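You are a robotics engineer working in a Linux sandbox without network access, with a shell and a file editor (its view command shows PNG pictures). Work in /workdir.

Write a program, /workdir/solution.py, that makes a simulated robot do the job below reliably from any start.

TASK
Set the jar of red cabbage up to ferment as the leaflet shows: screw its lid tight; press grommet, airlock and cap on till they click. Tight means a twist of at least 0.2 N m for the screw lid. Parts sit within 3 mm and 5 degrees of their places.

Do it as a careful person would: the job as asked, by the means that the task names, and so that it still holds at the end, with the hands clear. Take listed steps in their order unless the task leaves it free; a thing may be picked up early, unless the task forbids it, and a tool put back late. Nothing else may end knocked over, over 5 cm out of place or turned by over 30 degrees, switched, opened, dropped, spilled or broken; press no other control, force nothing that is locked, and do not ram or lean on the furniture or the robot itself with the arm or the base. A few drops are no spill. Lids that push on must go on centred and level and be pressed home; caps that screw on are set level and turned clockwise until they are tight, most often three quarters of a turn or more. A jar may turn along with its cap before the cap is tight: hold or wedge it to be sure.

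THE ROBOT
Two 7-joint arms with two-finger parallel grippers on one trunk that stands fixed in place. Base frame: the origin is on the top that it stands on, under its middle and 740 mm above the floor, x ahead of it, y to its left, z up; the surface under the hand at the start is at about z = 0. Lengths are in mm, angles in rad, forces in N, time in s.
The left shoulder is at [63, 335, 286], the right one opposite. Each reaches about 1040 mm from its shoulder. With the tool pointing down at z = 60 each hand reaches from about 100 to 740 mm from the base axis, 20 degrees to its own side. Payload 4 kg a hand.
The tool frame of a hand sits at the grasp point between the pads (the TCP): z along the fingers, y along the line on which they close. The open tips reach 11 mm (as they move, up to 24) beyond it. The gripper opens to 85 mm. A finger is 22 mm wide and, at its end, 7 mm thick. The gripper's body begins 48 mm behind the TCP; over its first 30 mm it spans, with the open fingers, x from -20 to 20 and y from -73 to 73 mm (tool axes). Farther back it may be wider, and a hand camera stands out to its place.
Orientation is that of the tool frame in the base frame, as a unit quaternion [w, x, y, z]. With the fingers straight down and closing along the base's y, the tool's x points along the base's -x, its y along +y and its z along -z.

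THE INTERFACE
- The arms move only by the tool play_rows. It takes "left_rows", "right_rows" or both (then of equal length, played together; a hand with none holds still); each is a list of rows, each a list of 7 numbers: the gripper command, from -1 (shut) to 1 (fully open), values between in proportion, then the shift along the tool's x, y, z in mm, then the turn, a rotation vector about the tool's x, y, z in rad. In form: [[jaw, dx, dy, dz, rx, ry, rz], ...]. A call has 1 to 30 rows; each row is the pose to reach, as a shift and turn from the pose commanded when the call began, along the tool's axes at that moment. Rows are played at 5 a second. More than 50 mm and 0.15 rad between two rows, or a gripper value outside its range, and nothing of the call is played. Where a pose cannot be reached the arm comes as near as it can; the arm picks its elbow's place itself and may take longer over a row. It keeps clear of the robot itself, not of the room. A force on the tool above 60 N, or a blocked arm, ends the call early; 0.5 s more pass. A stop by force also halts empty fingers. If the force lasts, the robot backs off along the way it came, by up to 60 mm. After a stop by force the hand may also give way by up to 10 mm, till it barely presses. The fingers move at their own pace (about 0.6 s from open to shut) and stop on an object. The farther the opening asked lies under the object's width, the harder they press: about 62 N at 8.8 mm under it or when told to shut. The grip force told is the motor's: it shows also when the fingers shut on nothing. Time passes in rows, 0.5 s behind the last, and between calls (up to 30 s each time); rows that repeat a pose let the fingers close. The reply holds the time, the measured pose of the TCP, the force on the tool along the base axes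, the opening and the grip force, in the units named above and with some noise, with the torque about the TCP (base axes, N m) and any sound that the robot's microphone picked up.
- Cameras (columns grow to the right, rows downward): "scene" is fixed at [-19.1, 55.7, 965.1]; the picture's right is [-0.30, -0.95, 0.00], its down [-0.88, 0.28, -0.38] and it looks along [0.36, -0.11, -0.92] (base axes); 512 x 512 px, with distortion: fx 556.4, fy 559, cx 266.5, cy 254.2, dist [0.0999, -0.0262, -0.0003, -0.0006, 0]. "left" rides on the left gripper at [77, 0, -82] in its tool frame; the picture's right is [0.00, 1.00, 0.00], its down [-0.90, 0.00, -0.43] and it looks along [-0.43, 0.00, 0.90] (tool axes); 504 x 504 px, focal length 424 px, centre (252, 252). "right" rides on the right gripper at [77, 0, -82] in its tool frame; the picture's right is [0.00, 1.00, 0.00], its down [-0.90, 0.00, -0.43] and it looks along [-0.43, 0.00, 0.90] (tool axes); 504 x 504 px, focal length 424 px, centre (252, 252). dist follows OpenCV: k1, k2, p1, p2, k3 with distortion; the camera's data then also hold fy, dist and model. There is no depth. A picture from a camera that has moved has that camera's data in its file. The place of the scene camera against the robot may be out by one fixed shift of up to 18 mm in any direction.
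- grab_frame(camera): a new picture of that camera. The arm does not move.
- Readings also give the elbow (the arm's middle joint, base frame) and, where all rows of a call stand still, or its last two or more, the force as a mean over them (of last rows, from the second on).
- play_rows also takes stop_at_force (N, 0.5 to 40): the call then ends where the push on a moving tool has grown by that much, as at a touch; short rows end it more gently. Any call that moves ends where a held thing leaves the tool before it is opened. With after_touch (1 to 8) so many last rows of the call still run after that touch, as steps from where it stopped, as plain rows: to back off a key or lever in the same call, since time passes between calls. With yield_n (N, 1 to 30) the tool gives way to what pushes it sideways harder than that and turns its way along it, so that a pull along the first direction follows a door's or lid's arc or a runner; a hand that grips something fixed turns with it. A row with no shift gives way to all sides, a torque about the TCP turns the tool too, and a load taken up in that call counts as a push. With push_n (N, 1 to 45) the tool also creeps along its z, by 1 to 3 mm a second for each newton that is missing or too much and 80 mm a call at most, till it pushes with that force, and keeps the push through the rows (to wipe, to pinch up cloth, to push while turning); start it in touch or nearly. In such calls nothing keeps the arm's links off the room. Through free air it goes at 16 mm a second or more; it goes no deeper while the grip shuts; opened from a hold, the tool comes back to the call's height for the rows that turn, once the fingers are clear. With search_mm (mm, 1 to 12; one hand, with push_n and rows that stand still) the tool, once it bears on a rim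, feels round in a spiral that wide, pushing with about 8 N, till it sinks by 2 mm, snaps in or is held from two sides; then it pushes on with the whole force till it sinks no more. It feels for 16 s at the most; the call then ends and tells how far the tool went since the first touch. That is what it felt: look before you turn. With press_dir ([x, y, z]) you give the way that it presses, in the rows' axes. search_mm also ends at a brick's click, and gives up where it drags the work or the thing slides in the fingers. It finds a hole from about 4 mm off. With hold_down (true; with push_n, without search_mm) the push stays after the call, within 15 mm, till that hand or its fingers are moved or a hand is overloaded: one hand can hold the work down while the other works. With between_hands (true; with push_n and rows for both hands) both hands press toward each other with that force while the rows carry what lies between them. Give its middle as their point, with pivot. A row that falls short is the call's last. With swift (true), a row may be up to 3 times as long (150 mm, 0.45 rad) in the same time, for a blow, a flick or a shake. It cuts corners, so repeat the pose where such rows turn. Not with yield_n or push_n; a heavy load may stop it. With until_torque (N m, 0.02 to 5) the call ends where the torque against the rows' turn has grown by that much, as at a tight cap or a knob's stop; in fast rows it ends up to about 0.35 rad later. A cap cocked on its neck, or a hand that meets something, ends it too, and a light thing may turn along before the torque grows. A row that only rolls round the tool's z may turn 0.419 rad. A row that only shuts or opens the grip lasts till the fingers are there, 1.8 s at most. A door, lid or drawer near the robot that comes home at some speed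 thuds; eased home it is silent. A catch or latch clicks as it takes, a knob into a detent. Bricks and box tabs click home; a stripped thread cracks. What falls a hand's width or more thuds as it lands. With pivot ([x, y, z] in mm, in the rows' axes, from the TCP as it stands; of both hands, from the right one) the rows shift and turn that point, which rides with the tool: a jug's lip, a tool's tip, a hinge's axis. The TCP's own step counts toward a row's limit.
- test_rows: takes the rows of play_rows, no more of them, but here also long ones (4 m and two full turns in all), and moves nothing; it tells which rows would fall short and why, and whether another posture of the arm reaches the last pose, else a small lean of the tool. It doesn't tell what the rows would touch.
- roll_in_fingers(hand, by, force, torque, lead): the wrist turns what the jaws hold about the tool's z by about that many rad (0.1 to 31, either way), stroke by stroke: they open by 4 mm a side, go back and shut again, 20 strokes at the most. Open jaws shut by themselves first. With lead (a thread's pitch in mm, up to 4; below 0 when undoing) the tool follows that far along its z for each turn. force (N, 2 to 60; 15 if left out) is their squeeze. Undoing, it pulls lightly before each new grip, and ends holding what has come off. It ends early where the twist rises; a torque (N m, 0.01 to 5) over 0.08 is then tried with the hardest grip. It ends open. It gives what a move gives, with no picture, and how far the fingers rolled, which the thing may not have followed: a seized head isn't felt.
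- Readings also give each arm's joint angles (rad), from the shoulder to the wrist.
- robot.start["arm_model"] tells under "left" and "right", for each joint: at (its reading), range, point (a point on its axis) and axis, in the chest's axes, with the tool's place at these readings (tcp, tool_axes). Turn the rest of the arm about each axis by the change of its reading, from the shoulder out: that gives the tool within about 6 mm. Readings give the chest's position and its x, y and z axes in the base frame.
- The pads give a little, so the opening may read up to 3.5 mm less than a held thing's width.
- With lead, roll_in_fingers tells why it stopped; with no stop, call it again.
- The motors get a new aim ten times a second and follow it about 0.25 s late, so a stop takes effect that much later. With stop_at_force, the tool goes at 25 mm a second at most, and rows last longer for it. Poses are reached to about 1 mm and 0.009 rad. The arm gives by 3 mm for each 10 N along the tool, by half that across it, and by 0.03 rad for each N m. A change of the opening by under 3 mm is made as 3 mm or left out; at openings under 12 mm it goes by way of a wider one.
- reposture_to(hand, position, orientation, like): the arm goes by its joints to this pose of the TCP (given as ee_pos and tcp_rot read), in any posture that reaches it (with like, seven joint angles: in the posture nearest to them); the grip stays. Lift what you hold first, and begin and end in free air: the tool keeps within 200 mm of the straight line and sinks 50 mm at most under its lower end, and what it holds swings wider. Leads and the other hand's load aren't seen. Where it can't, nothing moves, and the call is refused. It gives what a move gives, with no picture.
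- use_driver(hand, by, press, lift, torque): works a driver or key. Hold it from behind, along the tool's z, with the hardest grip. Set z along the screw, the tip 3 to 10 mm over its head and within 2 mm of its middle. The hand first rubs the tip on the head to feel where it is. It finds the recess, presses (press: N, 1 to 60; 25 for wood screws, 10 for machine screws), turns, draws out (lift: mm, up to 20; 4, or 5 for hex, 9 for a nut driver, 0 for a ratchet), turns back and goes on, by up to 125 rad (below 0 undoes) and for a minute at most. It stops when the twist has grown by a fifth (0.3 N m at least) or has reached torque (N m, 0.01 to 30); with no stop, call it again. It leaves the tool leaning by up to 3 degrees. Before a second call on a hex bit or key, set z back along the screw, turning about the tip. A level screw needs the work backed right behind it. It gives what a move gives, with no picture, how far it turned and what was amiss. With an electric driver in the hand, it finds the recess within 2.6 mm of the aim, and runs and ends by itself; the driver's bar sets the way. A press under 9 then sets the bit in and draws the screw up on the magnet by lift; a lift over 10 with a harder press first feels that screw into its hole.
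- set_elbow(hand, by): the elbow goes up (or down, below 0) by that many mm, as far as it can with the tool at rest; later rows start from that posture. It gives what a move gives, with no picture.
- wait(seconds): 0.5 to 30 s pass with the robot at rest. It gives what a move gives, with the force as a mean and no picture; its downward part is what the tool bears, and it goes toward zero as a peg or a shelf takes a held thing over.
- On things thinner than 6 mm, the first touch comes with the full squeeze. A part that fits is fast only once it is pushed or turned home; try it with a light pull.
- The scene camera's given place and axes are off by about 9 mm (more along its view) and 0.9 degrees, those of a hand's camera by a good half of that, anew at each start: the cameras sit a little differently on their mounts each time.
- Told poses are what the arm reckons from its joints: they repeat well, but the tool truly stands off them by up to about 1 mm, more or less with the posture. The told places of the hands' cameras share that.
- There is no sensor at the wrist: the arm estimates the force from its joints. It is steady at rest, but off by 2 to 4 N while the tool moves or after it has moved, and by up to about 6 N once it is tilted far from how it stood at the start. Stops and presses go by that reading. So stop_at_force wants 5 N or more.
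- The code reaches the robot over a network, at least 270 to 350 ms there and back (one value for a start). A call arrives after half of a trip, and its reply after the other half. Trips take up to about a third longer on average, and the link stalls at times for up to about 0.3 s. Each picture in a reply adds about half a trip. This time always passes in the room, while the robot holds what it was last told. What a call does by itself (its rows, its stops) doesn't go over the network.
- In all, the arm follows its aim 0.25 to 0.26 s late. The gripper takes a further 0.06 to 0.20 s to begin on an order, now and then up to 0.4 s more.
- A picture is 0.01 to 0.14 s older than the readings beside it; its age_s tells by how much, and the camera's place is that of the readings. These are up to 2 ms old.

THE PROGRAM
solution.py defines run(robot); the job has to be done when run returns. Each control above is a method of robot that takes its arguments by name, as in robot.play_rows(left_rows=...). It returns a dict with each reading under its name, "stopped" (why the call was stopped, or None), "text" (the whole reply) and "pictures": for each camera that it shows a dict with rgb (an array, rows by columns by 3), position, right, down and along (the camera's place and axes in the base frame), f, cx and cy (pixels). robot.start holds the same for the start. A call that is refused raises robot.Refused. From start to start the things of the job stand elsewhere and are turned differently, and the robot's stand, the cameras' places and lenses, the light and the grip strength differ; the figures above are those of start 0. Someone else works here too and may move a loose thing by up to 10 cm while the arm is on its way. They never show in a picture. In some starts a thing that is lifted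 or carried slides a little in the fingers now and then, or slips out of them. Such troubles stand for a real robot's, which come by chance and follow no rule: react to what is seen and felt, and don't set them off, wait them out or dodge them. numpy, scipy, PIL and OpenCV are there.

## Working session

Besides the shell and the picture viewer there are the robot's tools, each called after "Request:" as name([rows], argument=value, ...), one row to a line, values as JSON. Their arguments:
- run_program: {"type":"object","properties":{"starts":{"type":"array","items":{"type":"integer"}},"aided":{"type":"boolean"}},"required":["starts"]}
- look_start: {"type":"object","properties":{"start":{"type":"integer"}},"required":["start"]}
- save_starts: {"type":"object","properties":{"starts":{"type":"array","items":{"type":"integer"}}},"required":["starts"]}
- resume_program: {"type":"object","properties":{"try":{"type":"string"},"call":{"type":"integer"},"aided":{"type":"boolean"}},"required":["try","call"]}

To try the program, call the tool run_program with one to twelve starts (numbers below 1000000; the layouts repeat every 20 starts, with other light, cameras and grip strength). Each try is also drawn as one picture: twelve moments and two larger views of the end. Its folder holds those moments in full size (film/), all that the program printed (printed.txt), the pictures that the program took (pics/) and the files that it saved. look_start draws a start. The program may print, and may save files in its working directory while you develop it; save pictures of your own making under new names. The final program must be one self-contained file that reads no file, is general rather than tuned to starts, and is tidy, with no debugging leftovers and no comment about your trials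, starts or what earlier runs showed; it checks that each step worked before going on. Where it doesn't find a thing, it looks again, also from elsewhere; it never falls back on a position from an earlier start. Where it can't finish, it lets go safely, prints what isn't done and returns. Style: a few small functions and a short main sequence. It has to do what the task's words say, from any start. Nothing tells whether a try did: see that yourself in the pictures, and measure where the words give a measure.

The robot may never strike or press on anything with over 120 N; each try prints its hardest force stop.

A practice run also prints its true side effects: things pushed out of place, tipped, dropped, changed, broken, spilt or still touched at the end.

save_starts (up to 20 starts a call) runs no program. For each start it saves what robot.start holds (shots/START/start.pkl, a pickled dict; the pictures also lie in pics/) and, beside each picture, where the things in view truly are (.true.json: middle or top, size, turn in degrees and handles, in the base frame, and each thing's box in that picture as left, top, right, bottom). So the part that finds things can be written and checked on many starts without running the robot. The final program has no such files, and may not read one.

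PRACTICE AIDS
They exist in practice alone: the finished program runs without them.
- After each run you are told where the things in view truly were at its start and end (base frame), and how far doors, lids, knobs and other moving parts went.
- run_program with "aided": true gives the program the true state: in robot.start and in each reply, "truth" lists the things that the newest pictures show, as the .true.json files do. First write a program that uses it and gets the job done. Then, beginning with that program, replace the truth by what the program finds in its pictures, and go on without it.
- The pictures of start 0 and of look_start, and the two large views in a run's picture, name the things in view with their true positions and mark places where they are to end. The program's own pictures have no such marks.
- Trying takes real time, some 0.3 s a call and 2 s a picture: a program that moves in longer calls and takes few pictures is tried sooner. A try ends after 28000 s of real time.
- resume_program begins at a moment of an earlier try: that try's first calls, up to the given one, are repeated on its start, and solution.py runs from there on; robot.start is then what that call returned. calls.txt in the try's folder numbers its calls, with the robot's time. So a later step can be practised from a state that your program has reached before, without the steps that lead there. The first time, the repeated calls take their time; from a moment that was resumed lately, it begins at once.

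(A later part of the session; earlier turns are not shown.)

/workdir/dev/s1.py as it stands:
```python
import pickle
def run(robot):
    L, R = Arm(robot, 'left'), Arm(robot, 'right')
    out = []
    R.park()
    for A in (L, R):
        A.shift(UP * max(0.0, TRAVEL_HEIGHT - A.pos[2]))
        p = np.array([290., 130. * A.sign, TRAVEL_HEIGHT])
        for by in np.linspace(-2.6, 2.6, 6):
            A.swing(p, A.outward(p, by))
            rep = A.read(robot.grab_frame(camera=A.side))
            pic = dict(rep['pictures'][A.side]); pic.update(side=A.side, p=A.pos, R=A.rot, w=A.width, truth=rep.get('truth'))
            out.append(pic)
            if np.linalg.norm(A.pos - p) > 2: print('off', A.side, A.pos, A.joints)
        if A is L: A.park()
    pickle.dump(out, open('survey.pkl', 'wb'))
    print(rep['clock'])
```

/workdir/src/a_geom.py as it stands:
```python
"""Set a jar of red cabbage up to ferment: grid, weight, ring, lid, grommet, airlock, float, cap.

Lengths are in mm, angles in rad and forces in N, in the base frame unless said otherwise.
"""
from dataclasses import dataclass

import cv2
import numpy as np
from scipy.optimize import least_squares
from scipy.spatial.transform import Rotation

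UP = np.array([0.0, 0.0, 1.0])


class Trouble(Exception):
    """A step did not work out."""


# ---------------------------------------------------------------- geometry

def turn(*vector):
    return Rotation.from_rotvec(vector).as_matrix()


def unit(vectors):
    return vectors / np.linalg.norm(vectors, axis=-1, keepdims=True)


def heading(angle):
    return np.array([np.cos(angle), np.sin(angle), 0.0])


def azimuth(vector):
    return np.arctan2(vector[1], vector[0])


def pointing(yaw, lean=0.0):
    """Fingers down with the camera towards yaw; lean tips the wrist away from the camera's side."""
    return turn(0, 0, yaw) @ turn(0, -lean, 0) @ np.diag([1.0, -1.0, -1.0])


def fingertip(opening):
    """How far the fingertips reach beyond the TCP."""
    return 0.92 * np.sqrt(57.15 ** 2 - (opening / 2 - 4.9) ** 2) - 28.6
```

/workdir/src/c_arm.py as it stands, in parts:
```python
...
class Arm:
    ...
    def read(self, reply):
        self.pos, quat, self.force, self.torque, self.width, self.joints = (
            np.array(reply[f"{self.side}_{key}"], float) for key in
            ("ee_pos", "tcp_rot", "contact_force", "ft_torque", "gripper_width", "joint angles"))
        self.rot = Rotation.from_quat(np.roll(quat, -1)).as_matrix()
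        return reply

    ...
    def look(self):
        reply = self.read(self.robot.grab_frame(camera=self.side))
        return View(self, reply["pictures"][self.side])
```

Request:
run_program(starts=[0,1,2,3,4,5,6,7,8,9], aided=true)

```text
start 0: the program crashed; ended at 15 s after 5 calls; force stops 0; side effects: none; picture: runs/017_start0/film.png
truly, at the start (base frame, mm): jar of red cabbage middle [268.0, -102.0, 70.0], turned -90.0 degrees; press grid middle [478.0, -232.0, 16.0], turned 173.0 degrees; stoneware weight middle [384.0, -371.0, 13.0], turned 63.0 degrees; sealing ring middle [186.0, 112.0, 19.0], turned -90.0 degrees; float middle [430.0, -145.0, 17.0], turned -90.0 degrees; screw lid middle [301.0, -233.0, 22.0], turned -8.0 degrees; grommet middle [296.0, 86.0, 36.0], turned -90.0 degrees; airlock cup middle [321.0, 183.0, 18.0], turned 48.0 degrees; airlock cap middle [156.0, -37.0, 8.0], turned 179.0 degrees; leaflet middle [454.0, 94.0, 133.0], turned -90.0 degrees; new burr middle [220.0, -460.0, 41.0], turned -90.0 degrees; coffee mill middle [255.0, -590.0, 103.0], turned -90.0 degrees; leaflet middle [721.0, 80.0, 133.0], turned 90.0 degrees; drying rest middle [231.0, 113.0, 17.0], turned -90.0 degrees
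truly, at the end (base frame, mm): jar of red cabbage middle [268.0, -102.0, 70.0], turned -90.0 degrees; press grid middle [478.0, -232.0, 16.0], turned 173.0 degrees; stoneware weight middle [384.0, -371.0, 13.0], turned 63.0 degrees; sealing ring middle [186.0, 112.0, 19.0], turned -90.0 degrees; float middle [430.0, -145.0, 17.0], turned -90.0 degrees; screw lid middle [301.0, -233.0, 22.0], turned -8.0 degrees; grommet middle [296.0, 86.0, 36.0], turned -90.0 degrees; airlock cup middle [321.0, 183.0, 18.0], turned 48.0 degrees; airlock cap middle [156.0, -37.0, 8.0], turned 179.0 degrees; knurled nut middle [255.0, -590.0, 205.0], turned -90.0 degrees; copper hopper middle [255.0, -590.0, 144.0], turned -90.0 degrees; leaflet middle [454.0, 94.0, 133.0], turned -90.0 degrees; coffee mill middle [255.0, -590.0, 103.0], turned -90.0 degrees; drying rest middle [231.0, 113.0, 17.0], turned -90.0 degrees; new burr middle [220.0, -460.0, 41.0], turned -90.0 degrees; scrap tray middle [240.0, -755.0, 14.0], turned -90.0 degrees
Traceback (most recent call last):
  File "solution.py", line 125, in run
    rep = A.read(robot.grab_frame(camera=A.side))
  File "solution.py", line 66, in read
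    self.pos, quat, self.force, self.torque, self.width, self.joints = (
    ^^^^^^^^^^^^^^^^^^^^^^^^^^^^^^^^^^^^^^^^^^^^^^^^^^^^^^^^^^^^^^^^
  File "solution.py", line 67, in <genexpr>
    np.array(reply[f"{self.side}_{key}"], float) for key in
             ~~~~~^^^^^^^^^^^^^^^^^^^^^^
KeyError: 'left_ee_pos'

start 1: the program crashed; ended at 15 s after 5 calls; force stops 0; side effects: none; picture: runs/017_start1/film.png
truly, at the start (base frame, mm): jar of red cabbage middle [280.0, -29.0, 70.0], turned -88.0 degrees; press grid middle [355.0, -247.0, 16.0], turned -90.0 degrees; stoneware weight middle [181.0, -161.0, 13.0], turned -171.0 degrees; sealing ring middle [260.0, 100.0, 19.0], turned -90.0 degrees; float middle [182.0, 239.0, 17.0], turned 13.0 degrees; screw lid middle [226.0, -281.0, 22.0], turned 58.0 degrees; grommet middle [370.0, 73.0, 36.0], turned -90.0 degrees; airlock cup middle [247.0, 191.0, 18.0], turned 142.0 degrees; airlock cap middle [134.0, -26.0, 8.0], turned -89.0 degrees; leaflet middle [529.0, 80.0, 133.0], turned -90.0 degrees; drying rest middle [305.0, 100.0, 17.0], turned -90.0 degrees; leaflet middle [721.0, 130.0, 133.0], turned 90.0 degrees
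truly, at the end (base frame, mm): jar of red cabbage middle [280.0, -29.0, 70.0], turned -88.0 degrees; press grid middle [355.0, -247.0, 16.0], turned -90.0 degrees; stoneware weight middle [181.0, -161.0, 13.0], turned -171.0 degrees; sealing ring middle [260.0, 100.0, 19.0], turned -90.0 degrees; float middle [182.0, 239.0, 17.0], turned 13.0 degrees; screw lid middle [226.0, -281.0, 22.0], turned 58.0 degrees; grommet middle [370.0, 73.0, 36.0], turned -90.0 degrees; airlock cup middle [247.0, 191.0, 18.0], turned 142.0 degrees; airlock cap middle [134.0, -26.0, 8.0], turned -89.0 degrees; knurled nut middle [255.0, -540.0, 205.0], turned -90.0 degrees; copper hopper middle [255.0, -540.0, 144.0], turned -90.0 degrees; coffee mill middle [255.0, -540.0, 103.0], turned -90.0 degrees; drying rest middle [305.0, 100.0, 17.0], turned -90.0 degrees; leaflet middle [529.0, 80.0, 133.0], turned -90.0 degrees; grounds drawer middle [237.0, -540.0, 44.0], turned -90.0 degrees; scrap tray middle [240.0, -705.0, 14.0], turned -90.0 degrees
Traceback (most recent call last):
  File "solution.py", line 125, in run
    rep = A.read(robot.grab_frame(camera=A.side))
  File "solution.py", line 66, in read
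    self.pos, quat, self.force, self.torque, self.width, self.joints = (
    ^^^^^^^^^^^^^^^^^^^^^^^^^^^^^^^^^^^^^^^^^^^^^^^^^^^^^^^^^^^^^^^^
  File "solution.py", line 67, in <genexpr>
    np.array(reply[f"{self.side}_{key}"], float) for key in
             ~~~~~^^^^^^^^^^^^^^^^^^^^^^
KeyError: 'left_ee_pos'

start 2: the program crashed; ended at 15 s after 5 calls; force stops 0; side effects: none; picture: runs/017_start2/film.png
truly, at the start (base frame, mm): jar of red cabbage middle [325.0, 14.0, 70.0], turned -111.0 degrees; press grid middle [445.0, -201.0, 16.0], turned 171.0 degrees; stoneware weight middle [285.0, -226.0, 13.0], turned 79.0 degrees; sealing ring middle [260.0, 150.0, 19.0], turned -90.0 degrees; float middle [166.0, 223.0, 17.0], turned -128.0 degrees; screw lid middle [104.0, -133.0, 22.0], turned -109.0 degrees; grommet middle [370.0, 123.0, 36.0], turned -90.0 degrees; airlock cup middle [249.0, 238.0, 18.0], turned -10.0 degrees; airlock cap middle [200.0, -19.0, 8.0], turned -127.0 degrees; leaflet middle [521.0, 122.0, 133.0], turned -92.0 degrees; drying rest middle [305.0, 150.0, 17.0], turned -90.0 degrees; leaflet middle [721.0, 180.0, 133.0], turned 90.0 degrees; new burr middle [220.0, -360.0, 41.0], turned -90.0 degrees
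truly, at the end (base frame, mm): jar of red cabbage middle [325.0, 14.0, 70.0], turned -111.0 degrees; press grid middle [445.0, -201.0, 16.0], turned 171.0 degrees; stoneware weight middle [285.0, -226.0, 13.0], turned 79.0 degrees; sealing ring middle [260.0, 150.0, 19.0], turned -90.0 degrees; float middle [166.0, 223.0, 17.0], turned -128.0 degrees; screw lid middle [104.0, -133.0, 22.0], turned -109.0 degrees; grommet middle [370.0, 123.0, 36.0], turned -90.0 degrees; airlock cup middle [249.0, 238.0, 18.0], turned -10.0 degrees; airlock cap middle [200.0, -19.0, 8.0], turned -127.0 degrees; knurled nut middle [255.0, -490.0, 205.0], turned -90.0 degrees; copper hopper middle [255.0, -490.0, 144.0], turned -90.0 degrees; drying rest middle [305.0, 150.0, 17.0], turned -90.0 degrees; coffee mill middle [255.0, -490.0, 103.0], turned -90.0 degrees; leaflet middle [521.0, 122.0, 133.0], turned -92.0 degrees; scrap tray middle [240.0, -655.0, 14.0], turned -90.0 degrees; leaflet middle [529.0, -640.0, 133.0], turned -90.0 degrees
Traceback (most recent call last):
  File "solution.py", line 125, in run
    rep = A.read(robot.grab_frame(camera=A.side))
  File "solution.py", line 66, in read
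    self.pos, quat, self.force, self.torque, self.width, self.joints = (
    ^^^^^^^^^^^^^^^^^^^^^^^^^^^^^^^^^^^^^^^^^^^^^^^^^^^^^^^^^^^^^^^^
  File "solution.py", line 67, in <genexpr>
    np.array(reply[f"{self.side}_{key}"], float) for key in
             ~~~~~^^^^^^^^^^^^^^^^^^^^^^
KeyError: 'left_ee_pos'

start 3: the program crashed; ended at 15 s after 5 calls; force stops 0; side effects: none; picture: runs/017_start3/film.png
truly, at the start (base frame, mm): jar of red cabbage middle [301.0, 64.0, 70.0], turned -95.0 degrees; press grid middle [403.0, -177.0, 16.0], turned -14.0 degrees; stoneware weight middle [305.0, -236.0, 13.0], turned 117.0 degrees; sealing ring middle [256.0, 210.0, 19.0], turned -89.0 degrees; float middle [30.0, 125.0, 17.0], turned 179.0 degrees; screw lid middle [173.0, -60.0, 22.0], turned 178.0 degrees; grommet middle [367.0, 185.0, 36.0], turned -89.0 degrees; airlock cup middle [272.0, 357.0, 18.0], turned -53.0 degrees; airlock cap middle [192.0, 56.0, 8.0], turned 24.0 degrees; leaflet middle [518.0, 166.0, 133.0], turned -88.0 degrees; drying rest middle [301.0, 211.0, 17.0], turned -89.0 degrees; leaflet middle [721.0, 230.0, 133.0], turned 90.0 degrees; knurled nut middle [255.0, -440.0, 205.0], turned -90.0 degrees
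truly, at the end (base frame, mm): jar of red cabbage middle [301.0, 64.0, 70.0], turned -95.0 degrees; press grid middle [403.0, -177.0, 16.0], turned -14.0 degrees; stoneware weight middle [305.0, -236.0, 13.0], turned 117.0 degrees; sealing ring middle [256.0, 210.0, 19.0], turned -89.0 degrees; float middle [30.0, 125.0, 17.0], turned 179.0 degrees; screw lid middle [173.0, -60.0, 22.0], turned 178.0 degrees; grommet middle [367.0, 185.0, 36.0], turned -89.0 degrees; airlock cup middle [272.0, 357.0, 18.0], turned -53.0 degrees; airlock cap middle [192.0, 56.0, 8.0], turned 24.0 degrees; knurled nut middle [255.0, -440.0, 205.0], turned -90.0 degrees; copper hopper middle [255.0, -440.0, 144.0], turned -90.0 degrees; leaflet middle [518.0, 166.0, 133.0], turned -88.0 degrees; drying rest middle [301.0, 211.0, 17.0], turned -89.0 degrees; coffee mill middle [255.0, -440.0, 103.0], turned -90.0 degrees; scrap tray middle [240.0, -605.0, 14.0], turned -90.0 degrees; grounds drawer middle [237.0, -440.0, 44.0], turned -90.0 degrees
Traceback (most recent call last):
  File "solution.py", line 125, in run
    rep = A.read(robot.grab_frame(camera=A.side))
  File "solution.py", line 66, in read
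    self.pos, quat, self.force, self.torque, self.width, self.joints = (
    ^^^^^^^^^^^^^^^^^^^^^^^^^^^^^^^^^^^^^^^^^^^^^^^^^^^^^^^^^^^^^^^^
  File "solution.py", line 67, in <genexpr>
    np.array(reply[f"{self.side}_{key}"], float) for key in
             ~~~~~^^^^^^^^^^^^^^^^^^^^^^
KeyError: 'left_ee_pos'

start 4: the program crashed; ended at 15 s after 5 calls; force stops 0; side effects: none; picture: runs/017_start4/film.png
truly, at the start (base frame, mm): jar of red cabbage middle [297.0, -6.0, 70.0], turned -87.0 degrees; press grid middle [333.0, -161.0, 16.0], turned -104.0 degrees; stoneware weight middle [422.0, -168.0, 13.0], turned 27.0 degrees; sealing ring middle [227.0, 146.0, 19.0], turned -76.0 degrees; float middle [167.0, 5.0, 17.0], turned 109.0 degrees; screw lid middle [125.0, -120.0, 22.0], turned 72.0 degrees; grommet middle [340.0, 147.0, 36.0], turned -76.0 degrees; airlock cup middle [183.0, 288.0, 18.0], turned 88.0 degrees; airlock cap middle [331.0, 289.0, 8.0], turned 153.0 degrees; leaflet middle [518.0, 123.0, 133.0], turned -90.0 degrees; leaflet middle [721.0, 180.0, 133.0], turned 90.0 degrees; drying rest middle [271.0, 157.0, 17.0], turned -76.0 degrees; orange t-shirt middle [757.0, -219.0, 36.0], its own corners (two of the hem, then the upper outer ends) [[836.0, -215.0, 5.0], [764.0, -223.0, 5.0], [708.0, -121.0, 5.0], [812.0, -296.0, 5.0]], the middle of its top edge [673.0, -196.0, 9.0], 20% lying open; enamel basin middle [760.0, -210.0, 40.0], turned 90.0 degrees
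truly, at the end (base frame, mm): jar of red cabbage middle [297.0, -6.0, 70.0], turned -87.0 degrees; press grid middle [333.0, -161.0, 16.0], turned -104.0 degrees; stoneware weight middle [422.0, -168.0, 13.0], turned 27.0 degrees; sealing ring middle [227.0, 146.0, 19.0], turned -76.0 degrees; float middle [167.0, 5.0, 17.0], turned 109.0 degrees; screw lid middle [125.0, -120.0, 22.0], turned 72.0 degrees; grommet middle [340.0, 147.0, 36.0], turned -76.0 degrees; airlock cup middle [183.0, 288.0, 18.0], turned 88.0 degrees; airlock cap middle [331.0, 289.0, 8.0], turned 153.0 degrees; knurled nut middle [255.0, -490.0, 205.0], turned -90.0 degrees; copper hopper middle [255.0, -490.0, 144.0], turned -90.0 degrees; drying rest middle [271.0, 157.0, 17.0], turned -76.0 degrees; coffee mill middle [255.0, -490.0, 103.0], turned -90.0 degrees; leaflet middle [518.0, 123.0, 133.0], turned -90.0 degrees; grounds drawer middle [237.0, -490.0, 44.0], turned -90.0 degrees; scrap tray middle [240.0, -655.0, 14.0], turned -90.0 degrees
Traceback (most recent call last):
  File "solution.py", line 125, in run
    rep = A.read(robot.grab_frame(camera=A.side))
  File "solution.py", line 66, in read
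    self.pos, quat, self.force, self.torque, self.width, self.joints = (
    ^^^^^^^^^^^^^^^^^^^^^^^^^^^^^^^^^^^^^^^^^^^^^^^^^^^^^^^^^^^^^^^^
  File "solution.py", line 67, in <genexpr>
    np.array(reply[f"{self.side}_{key}"], float) for key in
             ~~~~~^^^^^^^^^^^^^^^^^^^^^^
KeyError: 'left_ee_pos'

start 5: the program crashed; ended at 15 s after 5 calls; force stops 0; side effects: none; picture: runs/017_start5/film.png
truly, at the start (base frame, mm): jar of red cabbage middle [269.0, -46.0, 70.0], turned -83.0 degrees; press grid middle [280.0, -270.0, 16.0], turned 141.0 degrees; stoneware weight middle [95.0, -106.0, 13.0], turned -92.0 degrees; sealing ring middle [141.0, 109.0, 19.0], turned -93.0 degrees; float middle [119.0, 5.0, 17.0], turned 100.0 degrees; screw lid middle [430.0, -237.0, 22.0], turned 81.0 degrees; grommet middle [250.0, 77.0, 36.0], turned -93.0 degrees; airlock cup middle [335.0, 265.0, 18.0], turned 159.0 degrees; airlock cap middle [148.0, 207.0, 8.0], turned -48.0 degrees; leaflet middle [523.0, 61.0, 133.0], turned -91.0 degrees; drying rest middle [186.0, 107.0, 17.0], turned -93.0 degrees; leaflet middle [721.0, 130.0, 133.0], turned 90.0 degrees
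truly, at the end (base frame, mm): jar of red cabbage middle [269.0, -46.0, 70.0], turned -83.0 degrees; press grid middle [280.0, -270.0, 16.0], turned 141.0 degrees; stoneware weight middle [95.0, -106.0, 13.0], turned -92.0 degrees; sealing ring middle [141.0, 109.0, 19.0], turned -93.0 degrees; float middle [119.0, 5.0, 17.0], turned 100.0 degrees; screw lid middle [430.0, -237.0, 22.0], turned 81.0 degrees; grommet middle [250.0, 77.0, 36.0], turned -93.0 degrees; airlock cup middle [335.0, 265.0, 18.0], turned 159.0 degrees; airlock cap middle [148.0, 207.0, 8.0], turned -48.0 degrees; knurled nut middle [255.0, -540.0, 205.0], turned -90.0 degrees; copper hopper middle [255.0, -540.0, 144.0], turned -90.0 degrees; coffee mill middle [255.0, -540.0, 103.0], turned -90.0 degrees; drying rest middle [186.0, 107.0, 17.0], turned -93.0 degrees; leaflet middle [523.0, 61.0, 133.0], turned -91.0 degrees; scrap tray middle [240.0, -705.0, 14.0], turned -90.0 degrees; leaflet middle [529.0, -690.0, 133.0], turned -90.0 degrees
Traceback (most recent call last):
  File "solution.py", line 125, in run
    rep = A.read(robot.grab_frame(camera=A.side))
  File "solution.py", line 66, in read
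    self.pos, quat, self.force, self.torque, self.width, self.joints = (
    ^^^^^^^^^^^^^^^^^^^^^^^^^^^^^^^^^^^^^^^^^^^^^^^^^^^^^^^^^^^^^^^^
  File "solution.py", line 67, in <genexpr>
    np.array(reply[f"{self.side}_{key}"], float) for key in
             ~~~~~^^^^^^^^^^^^^^^^^^^^^^
KeyError: 'left_ee_pos'

start 6: the program crashed; ended at 27 s after 5 calls; force stops 0; side effects: none; picture: runs/017_start6/film.png
truly, at the start (base frame, mm): jar of red cabbage middle [284.0, -27.0, 70.0], turned -68.0 degrees; press grid middle [90.0, -75.0, 16.0], turned -113.0 degrees; stoneware weight middle [473.0, -133.0, 13.0], turned -168.0 degrees; sealing ring middle [222.0, 114.0, 19.0], turned -85.0 degrees; float middle [132.0, 222.0, 17.0], turned 87.0 degrees; screw lid middle [211.0, -251.0, 22.0], turned 170.0 degrees; grommet middle [334.0, 97.0, 36.0], turned -85.0 degrees; airlock cup middle [319.0, 245.0, 18.0], turned -50.0 degrees; airlock cap middle [290.0, 326.0, 8.0], turned -120.0 degrees; leaflet middle [529.0, 130.0, 133.0], turned -90.0 degrees; drying rest middle [267.0, 118.0, 17.0], turned -85.0 degrees; leaflet middle [721.0, 180.0, 133.0], turned 90.0 degrees
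truly, at the end (base frame, mm): jar of red cabbage middle [284.0, -27.0, 70.0], turned -68.0 degrees; press grid middle [90.0, -75.0, 16.0], turned -113.0 degrees; stoneware weight middle [473.0, -133.0, 13.0], turned -168.0 degrees; sealing ring middle [222.0, 114.0, 19.0], turned -85.0 degrees; float middle [132.0, 222.0, 17.0], turned 87.0 degrees; screw lid middle [211.0, -251.0, 22.0], turned 170.0 degrees; grommet middle [334.0, 97.0, 36.0], turned -85.0 degrees; airlock cup middle [319.0, 245.0, 18.0], turned -50.0 degrees; airlock cap middle [290.0, 326.0, 8.0], turned -120.0 degrees; knurled nut middle [255.0, -490.0, 205.0], turned -90.0 degrees; copper hopper middle [255.0, -490.0, 144.0], turned -90.0 degrees; drying rest middle [267.0, 118.0, 17.0], turned -85.0 degrees; coffee mill middle [255.0, -490.0, 103.0], turned -90.0 degrees; leaflet middle [529.0, 130.0, 133.0], turned -90.0 degrees; grounds drawer middle [237.0, -490.0, 44.0], turned -90.0 degrees; scrap tray middle [240.0, -655.0, 14.0], turned -90.0 degrees
Traceback (most recent call last):
  File "solution.py", line 125, in run
    rep = A.read(robot.grab_frame(camera=A.side))
  File "solution.py", line 66, in read
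    self.pos, quat, self.force, self.torque, self.width, self.joints = (
    ^^^^^^^^^^^^^^^^^^^^^^^^^^^^^^^^^^^^^^^^^^^^^^^^^^^^^^^^^^^^^^^^
  File "solution.py", line 67, in <genexpr>
    np.array(reply[f"{self.side}_{key}"], float) for key in
             ~~~~~^^^^^^^^^^^^^^^^^^^^^^
KeyError: 'left_ee_pos'

start 7: the program crashed; ended at 16 s after 5 calls; force stops 0; side effects: none; picture: runs/017_start7/film.png
truly, at the start (base frame, mm): jar of red cabbage middle [332.0, -30.0, 70.0], turned -96.0 degrees; press grid middle [327.0, -224.0, 16.0], turned 162.0 degrees; stoneware weight middle [454.0, -225.0, 13.0], turned 5.0 degrees; sealing ring middle [191.0, 99.0, 19.0], turned -89.0 degrees; float middle [351.0, 204.0, 17.0], turned -148.0 degrees; screw lid middle [161.0, -118.0, 22.0], turned -126.0 degrees; grommet middle [302.0, 75.0, 36.0], turned -89.0 degrees; airlock cup middle [174.0, 239.0, 18.0], turned 97.0 degrees; airlock cap middle [273.0, 218.0, 8.0], turned 98.0 degrees; leaflet middle [529.0, 80.0, 133.0], turned -90.0 degrees; drying rest middle [236.0, 100.0, 17.0], turned -89.0 degrees; leaflet middle [721.0, 130.0, 133.0], turned 90.0 degrees
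truly, at the end (base frame, mm): jar of red cabbage middle [332.0, -30.0, 70.0], turned -96.0 degrees; press grid middle [327.0, -224.0, 16.0], turned 162.0 degrees; stoneware weight middle [454.0, -225.0, 13.0], turned 5.0 degrees; sealing ring middle [191.0, 99.0, 19.0], turned -89.0 degrees; float middle [351.0, 204.0, 17.0], turned -148.0 degrees; screw lid middle [161.0, -118.0, 22.0], turned -126.0 degrees; grommet middle [302.0, 75.0, 36.0], turned -89.0 degrees; airlock cap middle [273.0, 218.0, 8.0], turned 98.0 degrees; knurled nut middle [255.0, -540.0, 205.0], turned -90.0 degrees; copper hopper middle [255.0, -540.0, 144.0], turned -90.0 degrees; coffee mill middle [255.0, -540.0, 103.0], turned -90.0 degrees; drying rest middle [236.0, 100.0, 17.0], turned -89.0 degrees; leaflet middle [529.0, 80.0, 133.0], turned -90.0 degrees; scrap tray middle [240.0, -705.0, 14.0], turned -90.0 degrees; leaflet middle [529.0, -690.0, 133.0], turned -90.0 degrees; new burr middle [220.0, -410.0, 41.0], turned -90.0 degrees
Traceback (most recent call last):
  File "solution.py", line 125, in run
    rep = A.read(robot.grab_frame(camera=A.side))
  File "solution.py", line 66, in read
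    self.pos, quat, self.force, self.torque, self.width, self.joints = (
    ^^^^^^^^^^^^^^^^^^^^^^^^^^^^^^^^^^^^^^^^^^^^^^^^^^^^^^^^^^^^^^^^
  File "solution.py", line 67, in <genexpr>
    np.array(reply[f"{self.side}_{key}"], float) for key in
             ~~~~~^^^^^^^^^^^^^^^^^^^^^^
KeyError: 'left_ee_pos'

start 8: the program crashed; ended at 16 s after 5 calls; force stops 0; side effects: none; picture: runs/017_start8/film.png
truly, at the start (base frame, mm): jar of red cabbage middle [321.0, -73.0, 70.0], turned -92.0 degrees; press grid middle [373.0, -202.0, 16.0], turned -74.0 degrees; stoneware weight middle [384.0, -309.0, 13.0], turned 98.0 degrees; sealing ring middle [262.0, 86.0, 19.0], turned -89.0 degrees; float middle [308.0, 173.0, 17.0], turned -101.0 degrees; screw lid middle [218.0, -301.0, 22.0], turned -82.0 degrees; grommet middle [372.0, 61.0, 36.0], turned -89.0 degrees; airlock cup middle [171.0, 66.0, 18.0], turned 84.0 degrees; airlock cap middle [255.0, 205.0, 8.0], turned 87.0 degrees; leaflet middle [529.0, 30.0, 133.0], turned -90.0 degrees; drying rest middle [307.0, 87.0, 17.0], turned -89.0 degrees; orange t-shirt middle [757.0, -319.0, 36.0], its own corners (two of the hem, then the upper outer ends) [[836.0, -314.0, 5.0], [764.0, -322.0, 5.0], [708.0, -221.0, 5.0], [812.0, -396.0, 5.0]], the middle of its top edge [673.0, -296.0, 9.0], 20% lying open; enamel basin middle [760.0, -310.0, 40.0], turned 90.0 degrees; leaflet middle [721.0, 80.0, 133.0], turned 90.0 degrees; new burr middle [220.0, -460.0, 41.0], turned -90.0 degrees
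truly, at the end (base frame, mm): jar of red cabbage middle [321.0, -73.0, 70.0], turned -92.0 degrees; press grid middle [373.0, -202.0, 16.0], turned -74.0 degrees; stoneware weight middle [384.0, -309.0, 13.0], turned 98.0 degrees; sealing ring middle [262.0, 86.0, 19.0], turned -89.0 degrees; float middle [308.0, 173.0, 17.0], turned -101.0 degrees; screw lid middle [218.0, -301.0, 22.0], turned -82.0 degrees; grommet middle [372.0, 61.0, 36.0], turned -89.0 degrees; airlock cup middle [171.0, 66.0, 18.0], turned 84.0 degrees; airlock cap middle [255.0, 205.0, 8.0], turned 87.0 degrees; knurled nut middle [255.0, -590.0, 205.0], turned -90.0 degrees; copper hopper middle [255.0, -590.0, 144.0], turned -90.0 degrees; coffee mill middle [255.0, -590.0, 103.0], turned -90.0 degrees; drying rest middle [307.0, 87.0, 17.0], turned -89.0 degrees; grounds drawer middle [237.0, -590.0, 44.0], turned -90.0 degrees; leaflet middle [529.0, 30.0, 133.0], turned -90.0 degrees; new burr middle [220.0, -460.0, 41.0], turned -90.0 degrees
Traceback (most recent call last):
  File "solution.py", line 125, in run
    rep = A.read(robot.grab_frame(camera=A.side))
  File "solution.py", line 66, in read
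    self.pos, quat, self.force, self.torque, self.width, self.joints = (
    ^^^^^^^^^^^^^^^^^^^^^^^^^^^^^^^^^^^^^^^^^^^^^^^^^^^^^^^^^^^^^^^^
  File "solution.py", line 67, in <genexpr>
    np.array(reply[f"{self.side}_{key}"], float) for key in
             ~~~~~^^^^^^^^^^^^^^^^^^^^^^
KeyError: 'left_ee_pos'

start 9: the program crashed; ended at 15 s after 5 calls; force stops 0; side effects: none; picture: runs/017_start9/film.png
truly, at the start (base frame, mm): jar of red cabbage middle [306.0, 48.0, 70.0], turned -110.0 degrees; press grid middle [387.0, -221.0, 16.0], turned -110.0 degrees; stoneware weight middle [458.0, -105.0, 13.0], turned -165.0 degrees; sealing ring middle [179.0, 219.0, 19.0], turned -80.0 degrees; float middle [165.0, 34.0, 17.0], turned 164.0 degrees; screw lid middle [141.0, -84.0, 22.0], turned -75.0 degrees; grommet middle [292.0, 211.0, 36.0], turned -80.0 degrees; airlock cup middle [195.0, 357.0, 18.0], turned -113.0 degrees; airlock cap middle [319.0, 374.0, 8.0], turned 43.0 degrees; leaflet middle [529.0, 180.0, 133.0], turned -90.0 degrees; drying rest middle [223.0, 227.0, 17.0], turned -80.0 degrees; leaflet middle [721.0, 230.0, 133.0], turned 90.0 degrees
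truly, at the end (base frame, mm): jar of red cabbage middle [306.0, 48.0, 70.0], turned -110.0 degrees; press grid middle [387.0, -221.0, 16.0], turned -110.0 degrees; stoneware weight middle [458.0, -105.0, 13.0], turned -165.0 degrees; sealing ring middle [179.0, 219.0, 19.0], turned -80.0 degrees; float middle [165.0, 34.0, 17.0], turned 164.0 degrees; screw lid middle [141.0, -84.0, 22.0], turned -75.0 degrees; grommet middle [292.0, 211.0, 36.0], turned -80.0 degrees; airlock cup middle [195.0, 357.0, 18.0], turned -113.0 degrees; airlock cap middle [319.0, 374.0, 8.0], turned 43.0 degrees; knurled nut middle [255.0, -440.0, 205.0], turned -90.0 degrees; copper hopper middle [255.0, -440.0, 144.0], turned -90.0 degrees; drying rest middle [223.0, 227.0, 17.0], turned -80.0 degrees; leaflet middle [529.0, 180.0, 133.0], turned -90.0 degrees; coffee mill middle [255.0, -440.0, 103.0], turned -90.0 degrees; scrap tray middle [240.0, -605.0, 14.0], turned -90.0 degrees; leaflet middle [529.0, -590.0, 133.0], turned -90.0 degrees
Traceback (most recent call last):
  File "solution.py", line 125, in run
    rep = A.read(robot.grab_frame(camera=A.side))
  File "solution.py", line 66, in read
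    self.pos, quat, self.force, self.torque, self.width, self.joints = (
    ^^^^^^^^^^^^^^^^^^^^^^^^^^^^^^^^^^^^^^^^^^^^^^^^^^^^^^^^^^^^^^^^
  File "solution.py", line 67, in <genexpr>
    np.array(reply[f"{self.side}_{key}"], float) for key in
             ~~~~~^^^^^^^^^^^^^^^^^^^^^^
KeyError: 'left_ee_pos'
```

```bash
cd /workdir
python3 - <<'E'
import re
s=open('src/c_arm.py').read()
s=s.replace('''        reply = self.read(self.robot.grab_frame(camera=self.side))
        return View(self, reply["pictures"][self.side])''','''        return View(self, self.robot.grab_frame(camera=self.side)["pictures"][self.side])''')
open('src/c_arm.py','w').write(s)
s=open('dev/s1.py').read()
s=s.replace("rep = A.read(robot.grab_frame(camera=A.side))","rep = robot.grab_frame(camera=A.side)").replace("print(rep['clock'])","print(list(rep), list(pic))")
open('dev/s1.py','w').write(s)
E
cat src/a_geom.py src/c_arm.py dev/s1.py > solution.py; rm -rf runs/017_*
```

```text
(no output)
```

Request:
run_program(starts=[0], aided=true)

```text
start 0: the program ran to its end; ended at 81 s after 30 calls; force stops 0; side effects: none; picture: runs/018_start0/film.png
truly, at the start (base frame, mm): jar of red cabbage middle [268.0, -102.0, 70.0], turned -90.0 degrees; press grid middle [478.0, -232.0, 16.0], turned 173.0 degrees; stoneware weight middle [384.0, -371.0, 13.0], turned 63.0 degrees; sealing ring middle [186.0, 112.0, 19.0], turned -90.0 degrees; float middle [430.0, -145.0, 17.0], turned -90.0 degrees; screw lid middle [301.0, -233.0, 22.0], turned -8.0 degrees; grommet middle [296.0, 86.0, 36.0], turned -90.0 degrees; airlock cup middle [321.0, 183.0, 18.0], turned 48.0 degrees; airlock cap middle [156.0, -37.0, 8.0], turned 179.0 degrees; leaflet middle [454.0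, 94.0, 133.0], turned -90.0 degrees; new burr middle [220.0, -460.0, 41.0], turned -90.0 degrees; coffee mill middle [255.0, -590.0, 103.0], turned -90.0 degrees; leaflet middle [721.0, 80.0, 133.0], turned 90.0 degrees; drying rest middle [231.0, 113.0, 17.0], turned -90.0 degrees
truly, at the end (base frame, mm): jar of red cabbage middle [268.0, -102.0, 70.0], turned -90.0 degrees; press grid middle [478.0, -232.0, 16.0], turned 173.0 degrees; stoneware weight middle [384.0, -371.0, 13.0], turned 63.0 degrees; sealing ring middle [186.0, 112.0, 19.0], turned -90.0 degrees; float middle [430.0, -145.0, 17.0], turned -90.0 degrees; screw lid middle [301.0, -233.0, 22.0], turned -8.0 degrees; grommet middle [296.0, 86.0, 36.0], turned -90.0 degrees; airlock cup middle [321.0, 183.0, 18.0], turned 48.0 degrees; airlock cap middle [156.0, -37.0, 8.0], turned 179.0 degrees; leaflet middle [454.0, 94.0, 133.0], turned -90.0 degrees; drying rest middle [231.0, 113.0, 17.0], turned -90.0 degrees
['stopped', 'text', 'taken', 'truth', 'pictures'] ['position', 'right', 'down', 'along', 'f', 'cx', 'cy', 'age_s', 'rgb', 'side', 'p', 'R', 'w', 'truth']
```

```bash
cd /workdir && cat > dev/sheet.py <<'E'
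import numpy as np, cv2
def sheet(ims,out,cols=4,size=400,labels=None):
    rows=(len(ims)+cols-1)//cols; M=np.zeros((rows*size,cols*size,3),np.uint8)
    for i,im in enumerate(ims):
        if im.ndim==2: im=np.dstack([im]*3)
        im=cv2.resize(np.ascontiguousarray(im),(size,size),interpolation=cv2.INTER_AREA if im.shape[0]>size else cv2.INTER_CUBIC)
        if labels: cv2.putText(im,str(labels[i]),(3,14),0,0.45,(255,255,0),1)
        M[i//cols*size:(i//cols+1)*size,i%cols*size:(i%cols+1)*size]=im
    cv2.imwrite(out,M[:,:,::-1])
E
python3 -c "
import sys,pickle; sys.path.insert(0,'dev'); from sheet import *
P=pickle.load(open('runs/018_start0/survey.pkl','rb')); sheet([p['rgb'] for p in P],'tmp/m.png',4,380)
print(P[0]['position'],P[0]['right'],P[0]['down'],P[0]['p'],P[0]['R'])"
```

```text
[213.5 143.1 421.9] [0.1689 0.9856 0.0012] [ 0.8892 -0.1529  0.4312] [289.7 130.3 340.3] [[-9.85539082e-01  1.69447933e-01  3.40256894e-04]
 [ 1.69447933e-01  9.85531076e-01  3.98701019e-03]
 [ 3.40256894e-04  3.98701019e-03 -9.99991994e-01]]
```

View /workdir/tmp/m.png

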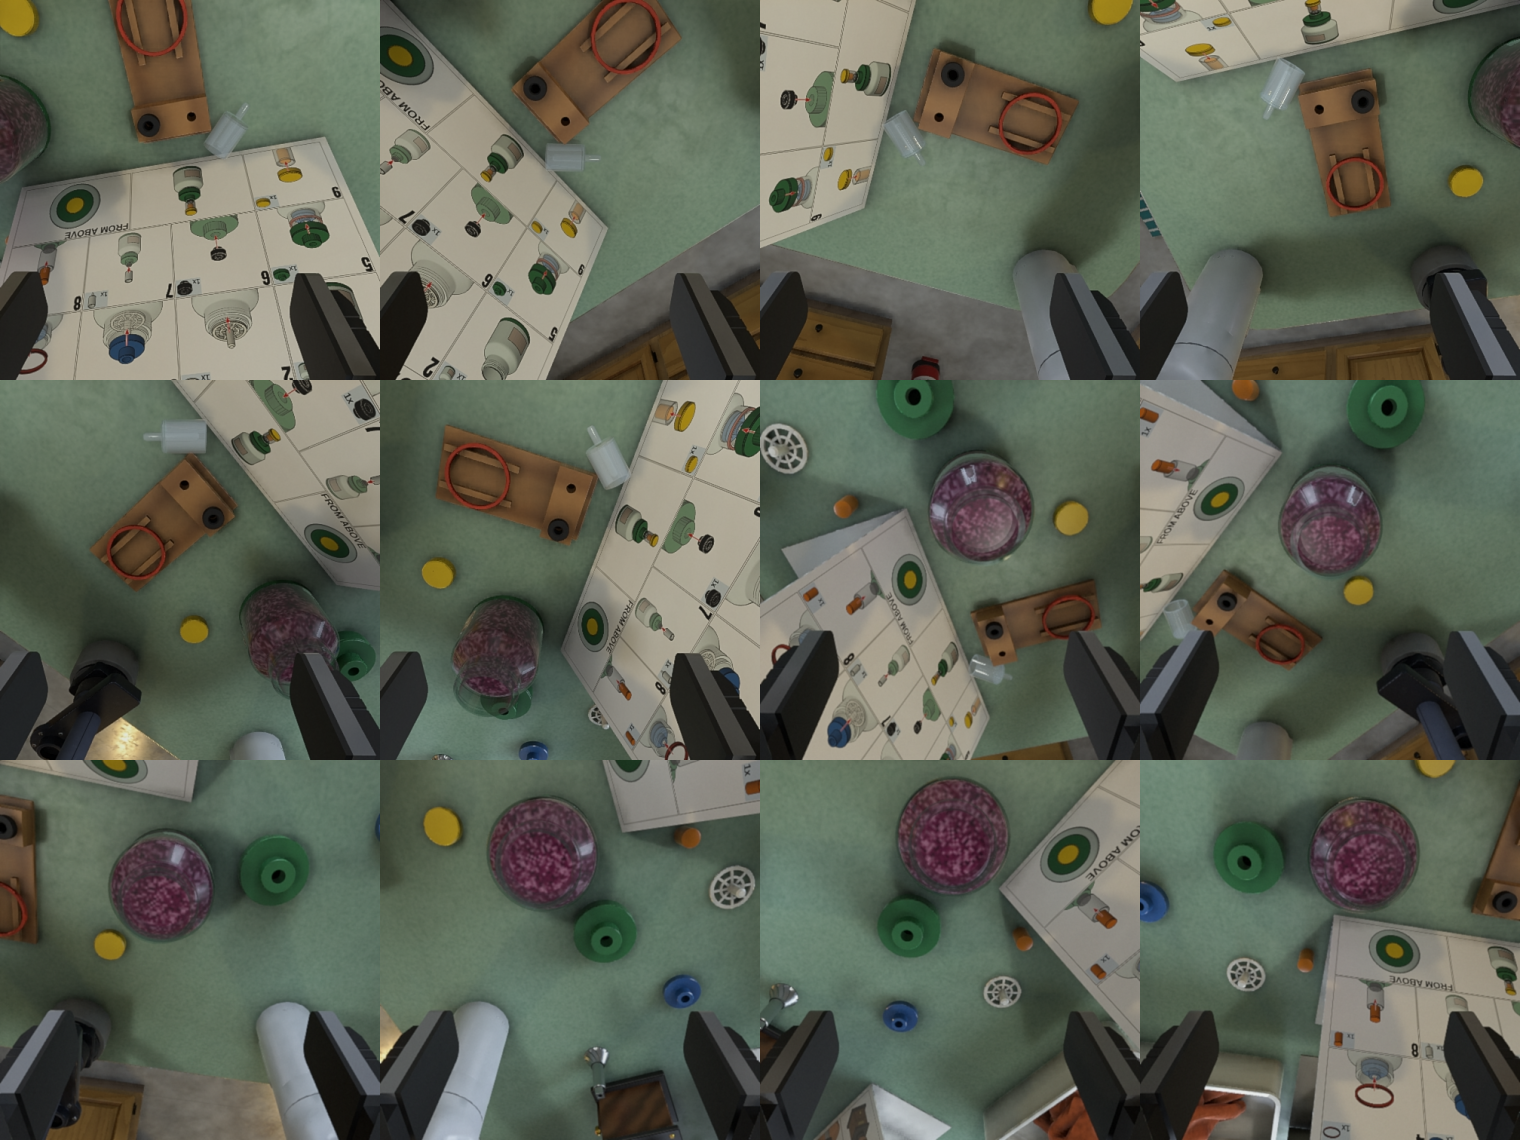

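```bash
cd /workdir && python3 - <<'E'
import sys,pickle,numpy as np,cv2; sys.path.insert(0,'dev'); from sheet import *
from scipy.spatial.transform import Rotation as Rot
for s in (0,3,7,12,19):
    st=pickle.load(open(f'shots/{s}/start.pkl','rb'))
    for a in ('left',):
        R=Rot.from_quat(np.roll(st[a+'_tcp_rot'],-1)).as_matrix(); p=st['pictures'][a]
        print(s,a,(R.T@(np.array(p['position'])-st[a+'_ee_pos'])).round(1),(R.T@p['along']).round(3),p['f'],p['cx'],p['cy'])
P=pickle.load(open('runs/018_start0/survey.pkl','rb'))
def g(im):
    im=np.log(cv2.GaussianBlur(im.astype(np.float32),(0,0),0.7)+12); return np.sqrt((cv2.Sobel(im,-1,1,0)**2+cv2.Sobel(im,-1,0,1)**2).sum(2))
ims=[]
for k in (0,6):
    G=np.median([g(p['rgb']) for p in P[k:k+6]],0); G=np.clip(G*120,0,255).astype(np.uint8)
    im=(255*(P[k+3]['rgb']/255)**0.6).astype(np.uint8)
    ims+=[im[304:,:200],im[304:,304:],G[304:,:200],G[304:,304:]]
sheet(ims,'tmp/m.png',4,400)
E
```

```text
0 left [ 77.5   0.3 -81.4] [-0.431 -0.002  0.902] 424.0 252.0 252.0
3 left [ 77.    0.4 -81.3] [-0.428 -0.001  0.904] 424.0 252.0 252.0
7 left [ 77.    0.1 -81.5] [-0.43  -0.001  0.903] 424.0 252.0 252.0
12 left [ 77.    0.4 -80.7] [-0.43  -0.001  0.903] 424.0 252.0 252.0
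19 left [ 76.9  -0.2 -81.3] [-0.43  -0.001  0.903] 424.0 252.0 252.0
```

View /workdir/tmp/m.png

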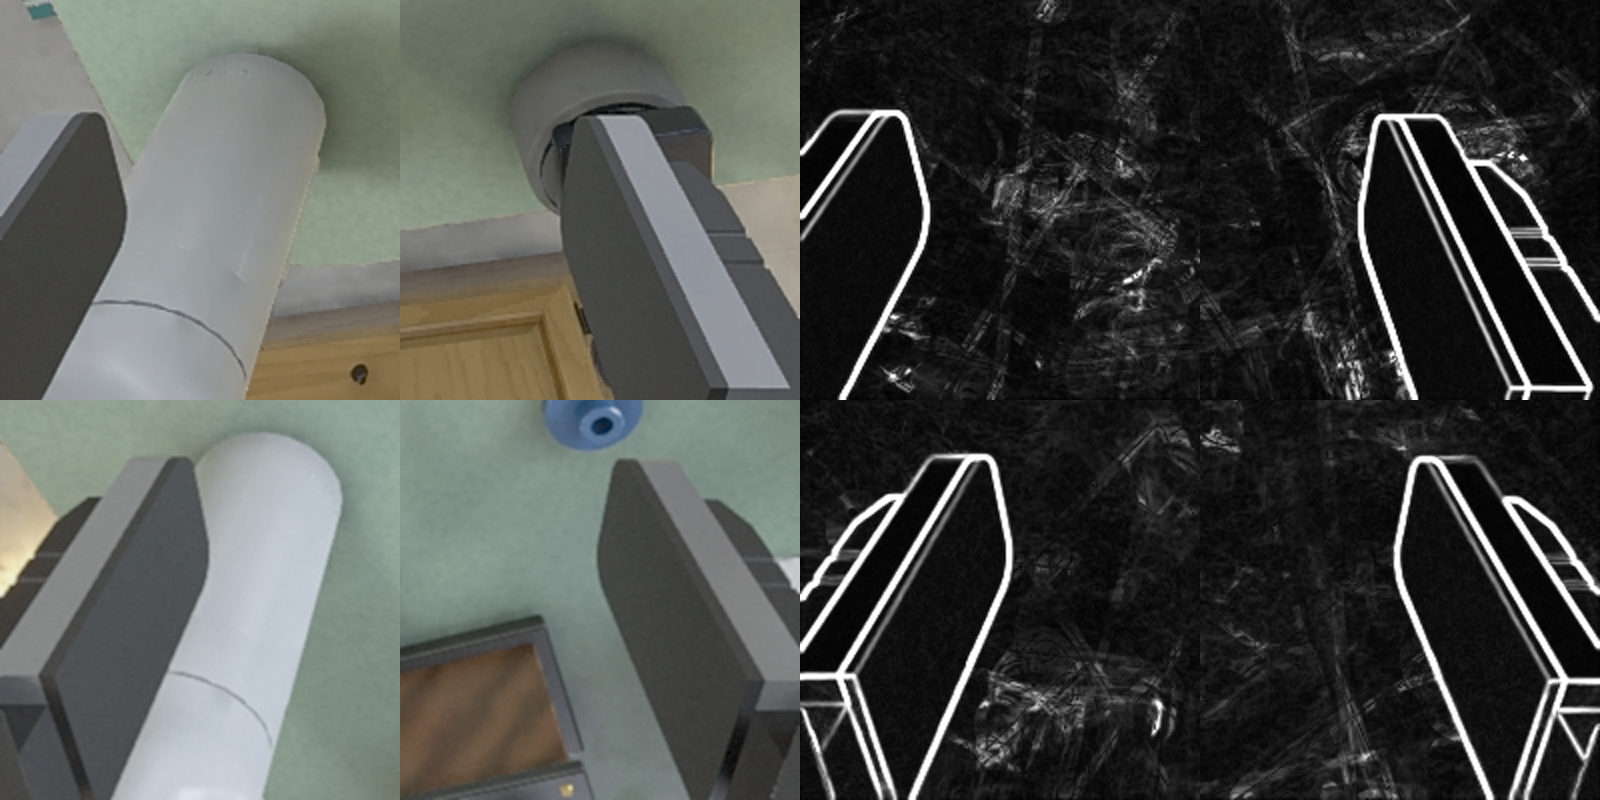

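```bash
cd /workdir && cat > dev/data.py <<'E'
import pickle,glob,json,numpy as np,os
from scipy.spatial.transform import Rotation as Rot
def tdict(t):
    if isinstance(t,dict): t=t.get('things',t)
    d={}
    for x in t:
        if 'centre' not in x: continue
        n=x['name']
        if n=='leaflet' and not(abs(x['centre'][1])<300 and x['centre'][0]<600): continue
        d[n]=x
    return d
def truth(s):
    T={}
    for f in glob.glob(f'/workdir/shots/{s%20}/pics/*.true.json'): T.update(tdict(json.load(open(f))))
    return T
def shot(s):
    st=pickle.load(open(f'/workdir/shots/{s}/start.pkl','rb')); out=[]
    for a in ('left','right'):
        p=dict(st['pictures'][a]); p.update(side=a,p=np.array(st[a+'_ee_pos']),R=Rot.from_quat(np.roll(st[a+'_tcp_rot'],-1)).as_matrix(),w=85.2); out.append(p)
    return out
def old(s):
    out=[]
    for a in ('left','right'):
        for k in range(9):
            p=pickle.load(open(f'/workdir/runs/005_start{s}/{a}_{k}.pkl','rb')); p['side']=a; out.append(p)
    return out
E
python3 - <<'E'
import sys; sys.path.insert(0,'dev'); from data import *; import cv2
import matplotlib; matplotlib.use('Agg'); import matplotlib.pyplot as plt
E
python3 - <<'E'
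import sys; sys.path.insert(0,'dev'); from data import *; import cv2
from sheet import *
ims=[];
for s in range(20):
    ims+=[p['rgb'] for p in shot(s)]
sheet(ims,'tmp/m.png',8,230,labels=[i//2 for i in range(40)])
E
```

```text
Traceback (most recent call last):
  File "<stdin>", line 2, in <module>
ModuleNotFoundError: No module named 'matplotlib'
```

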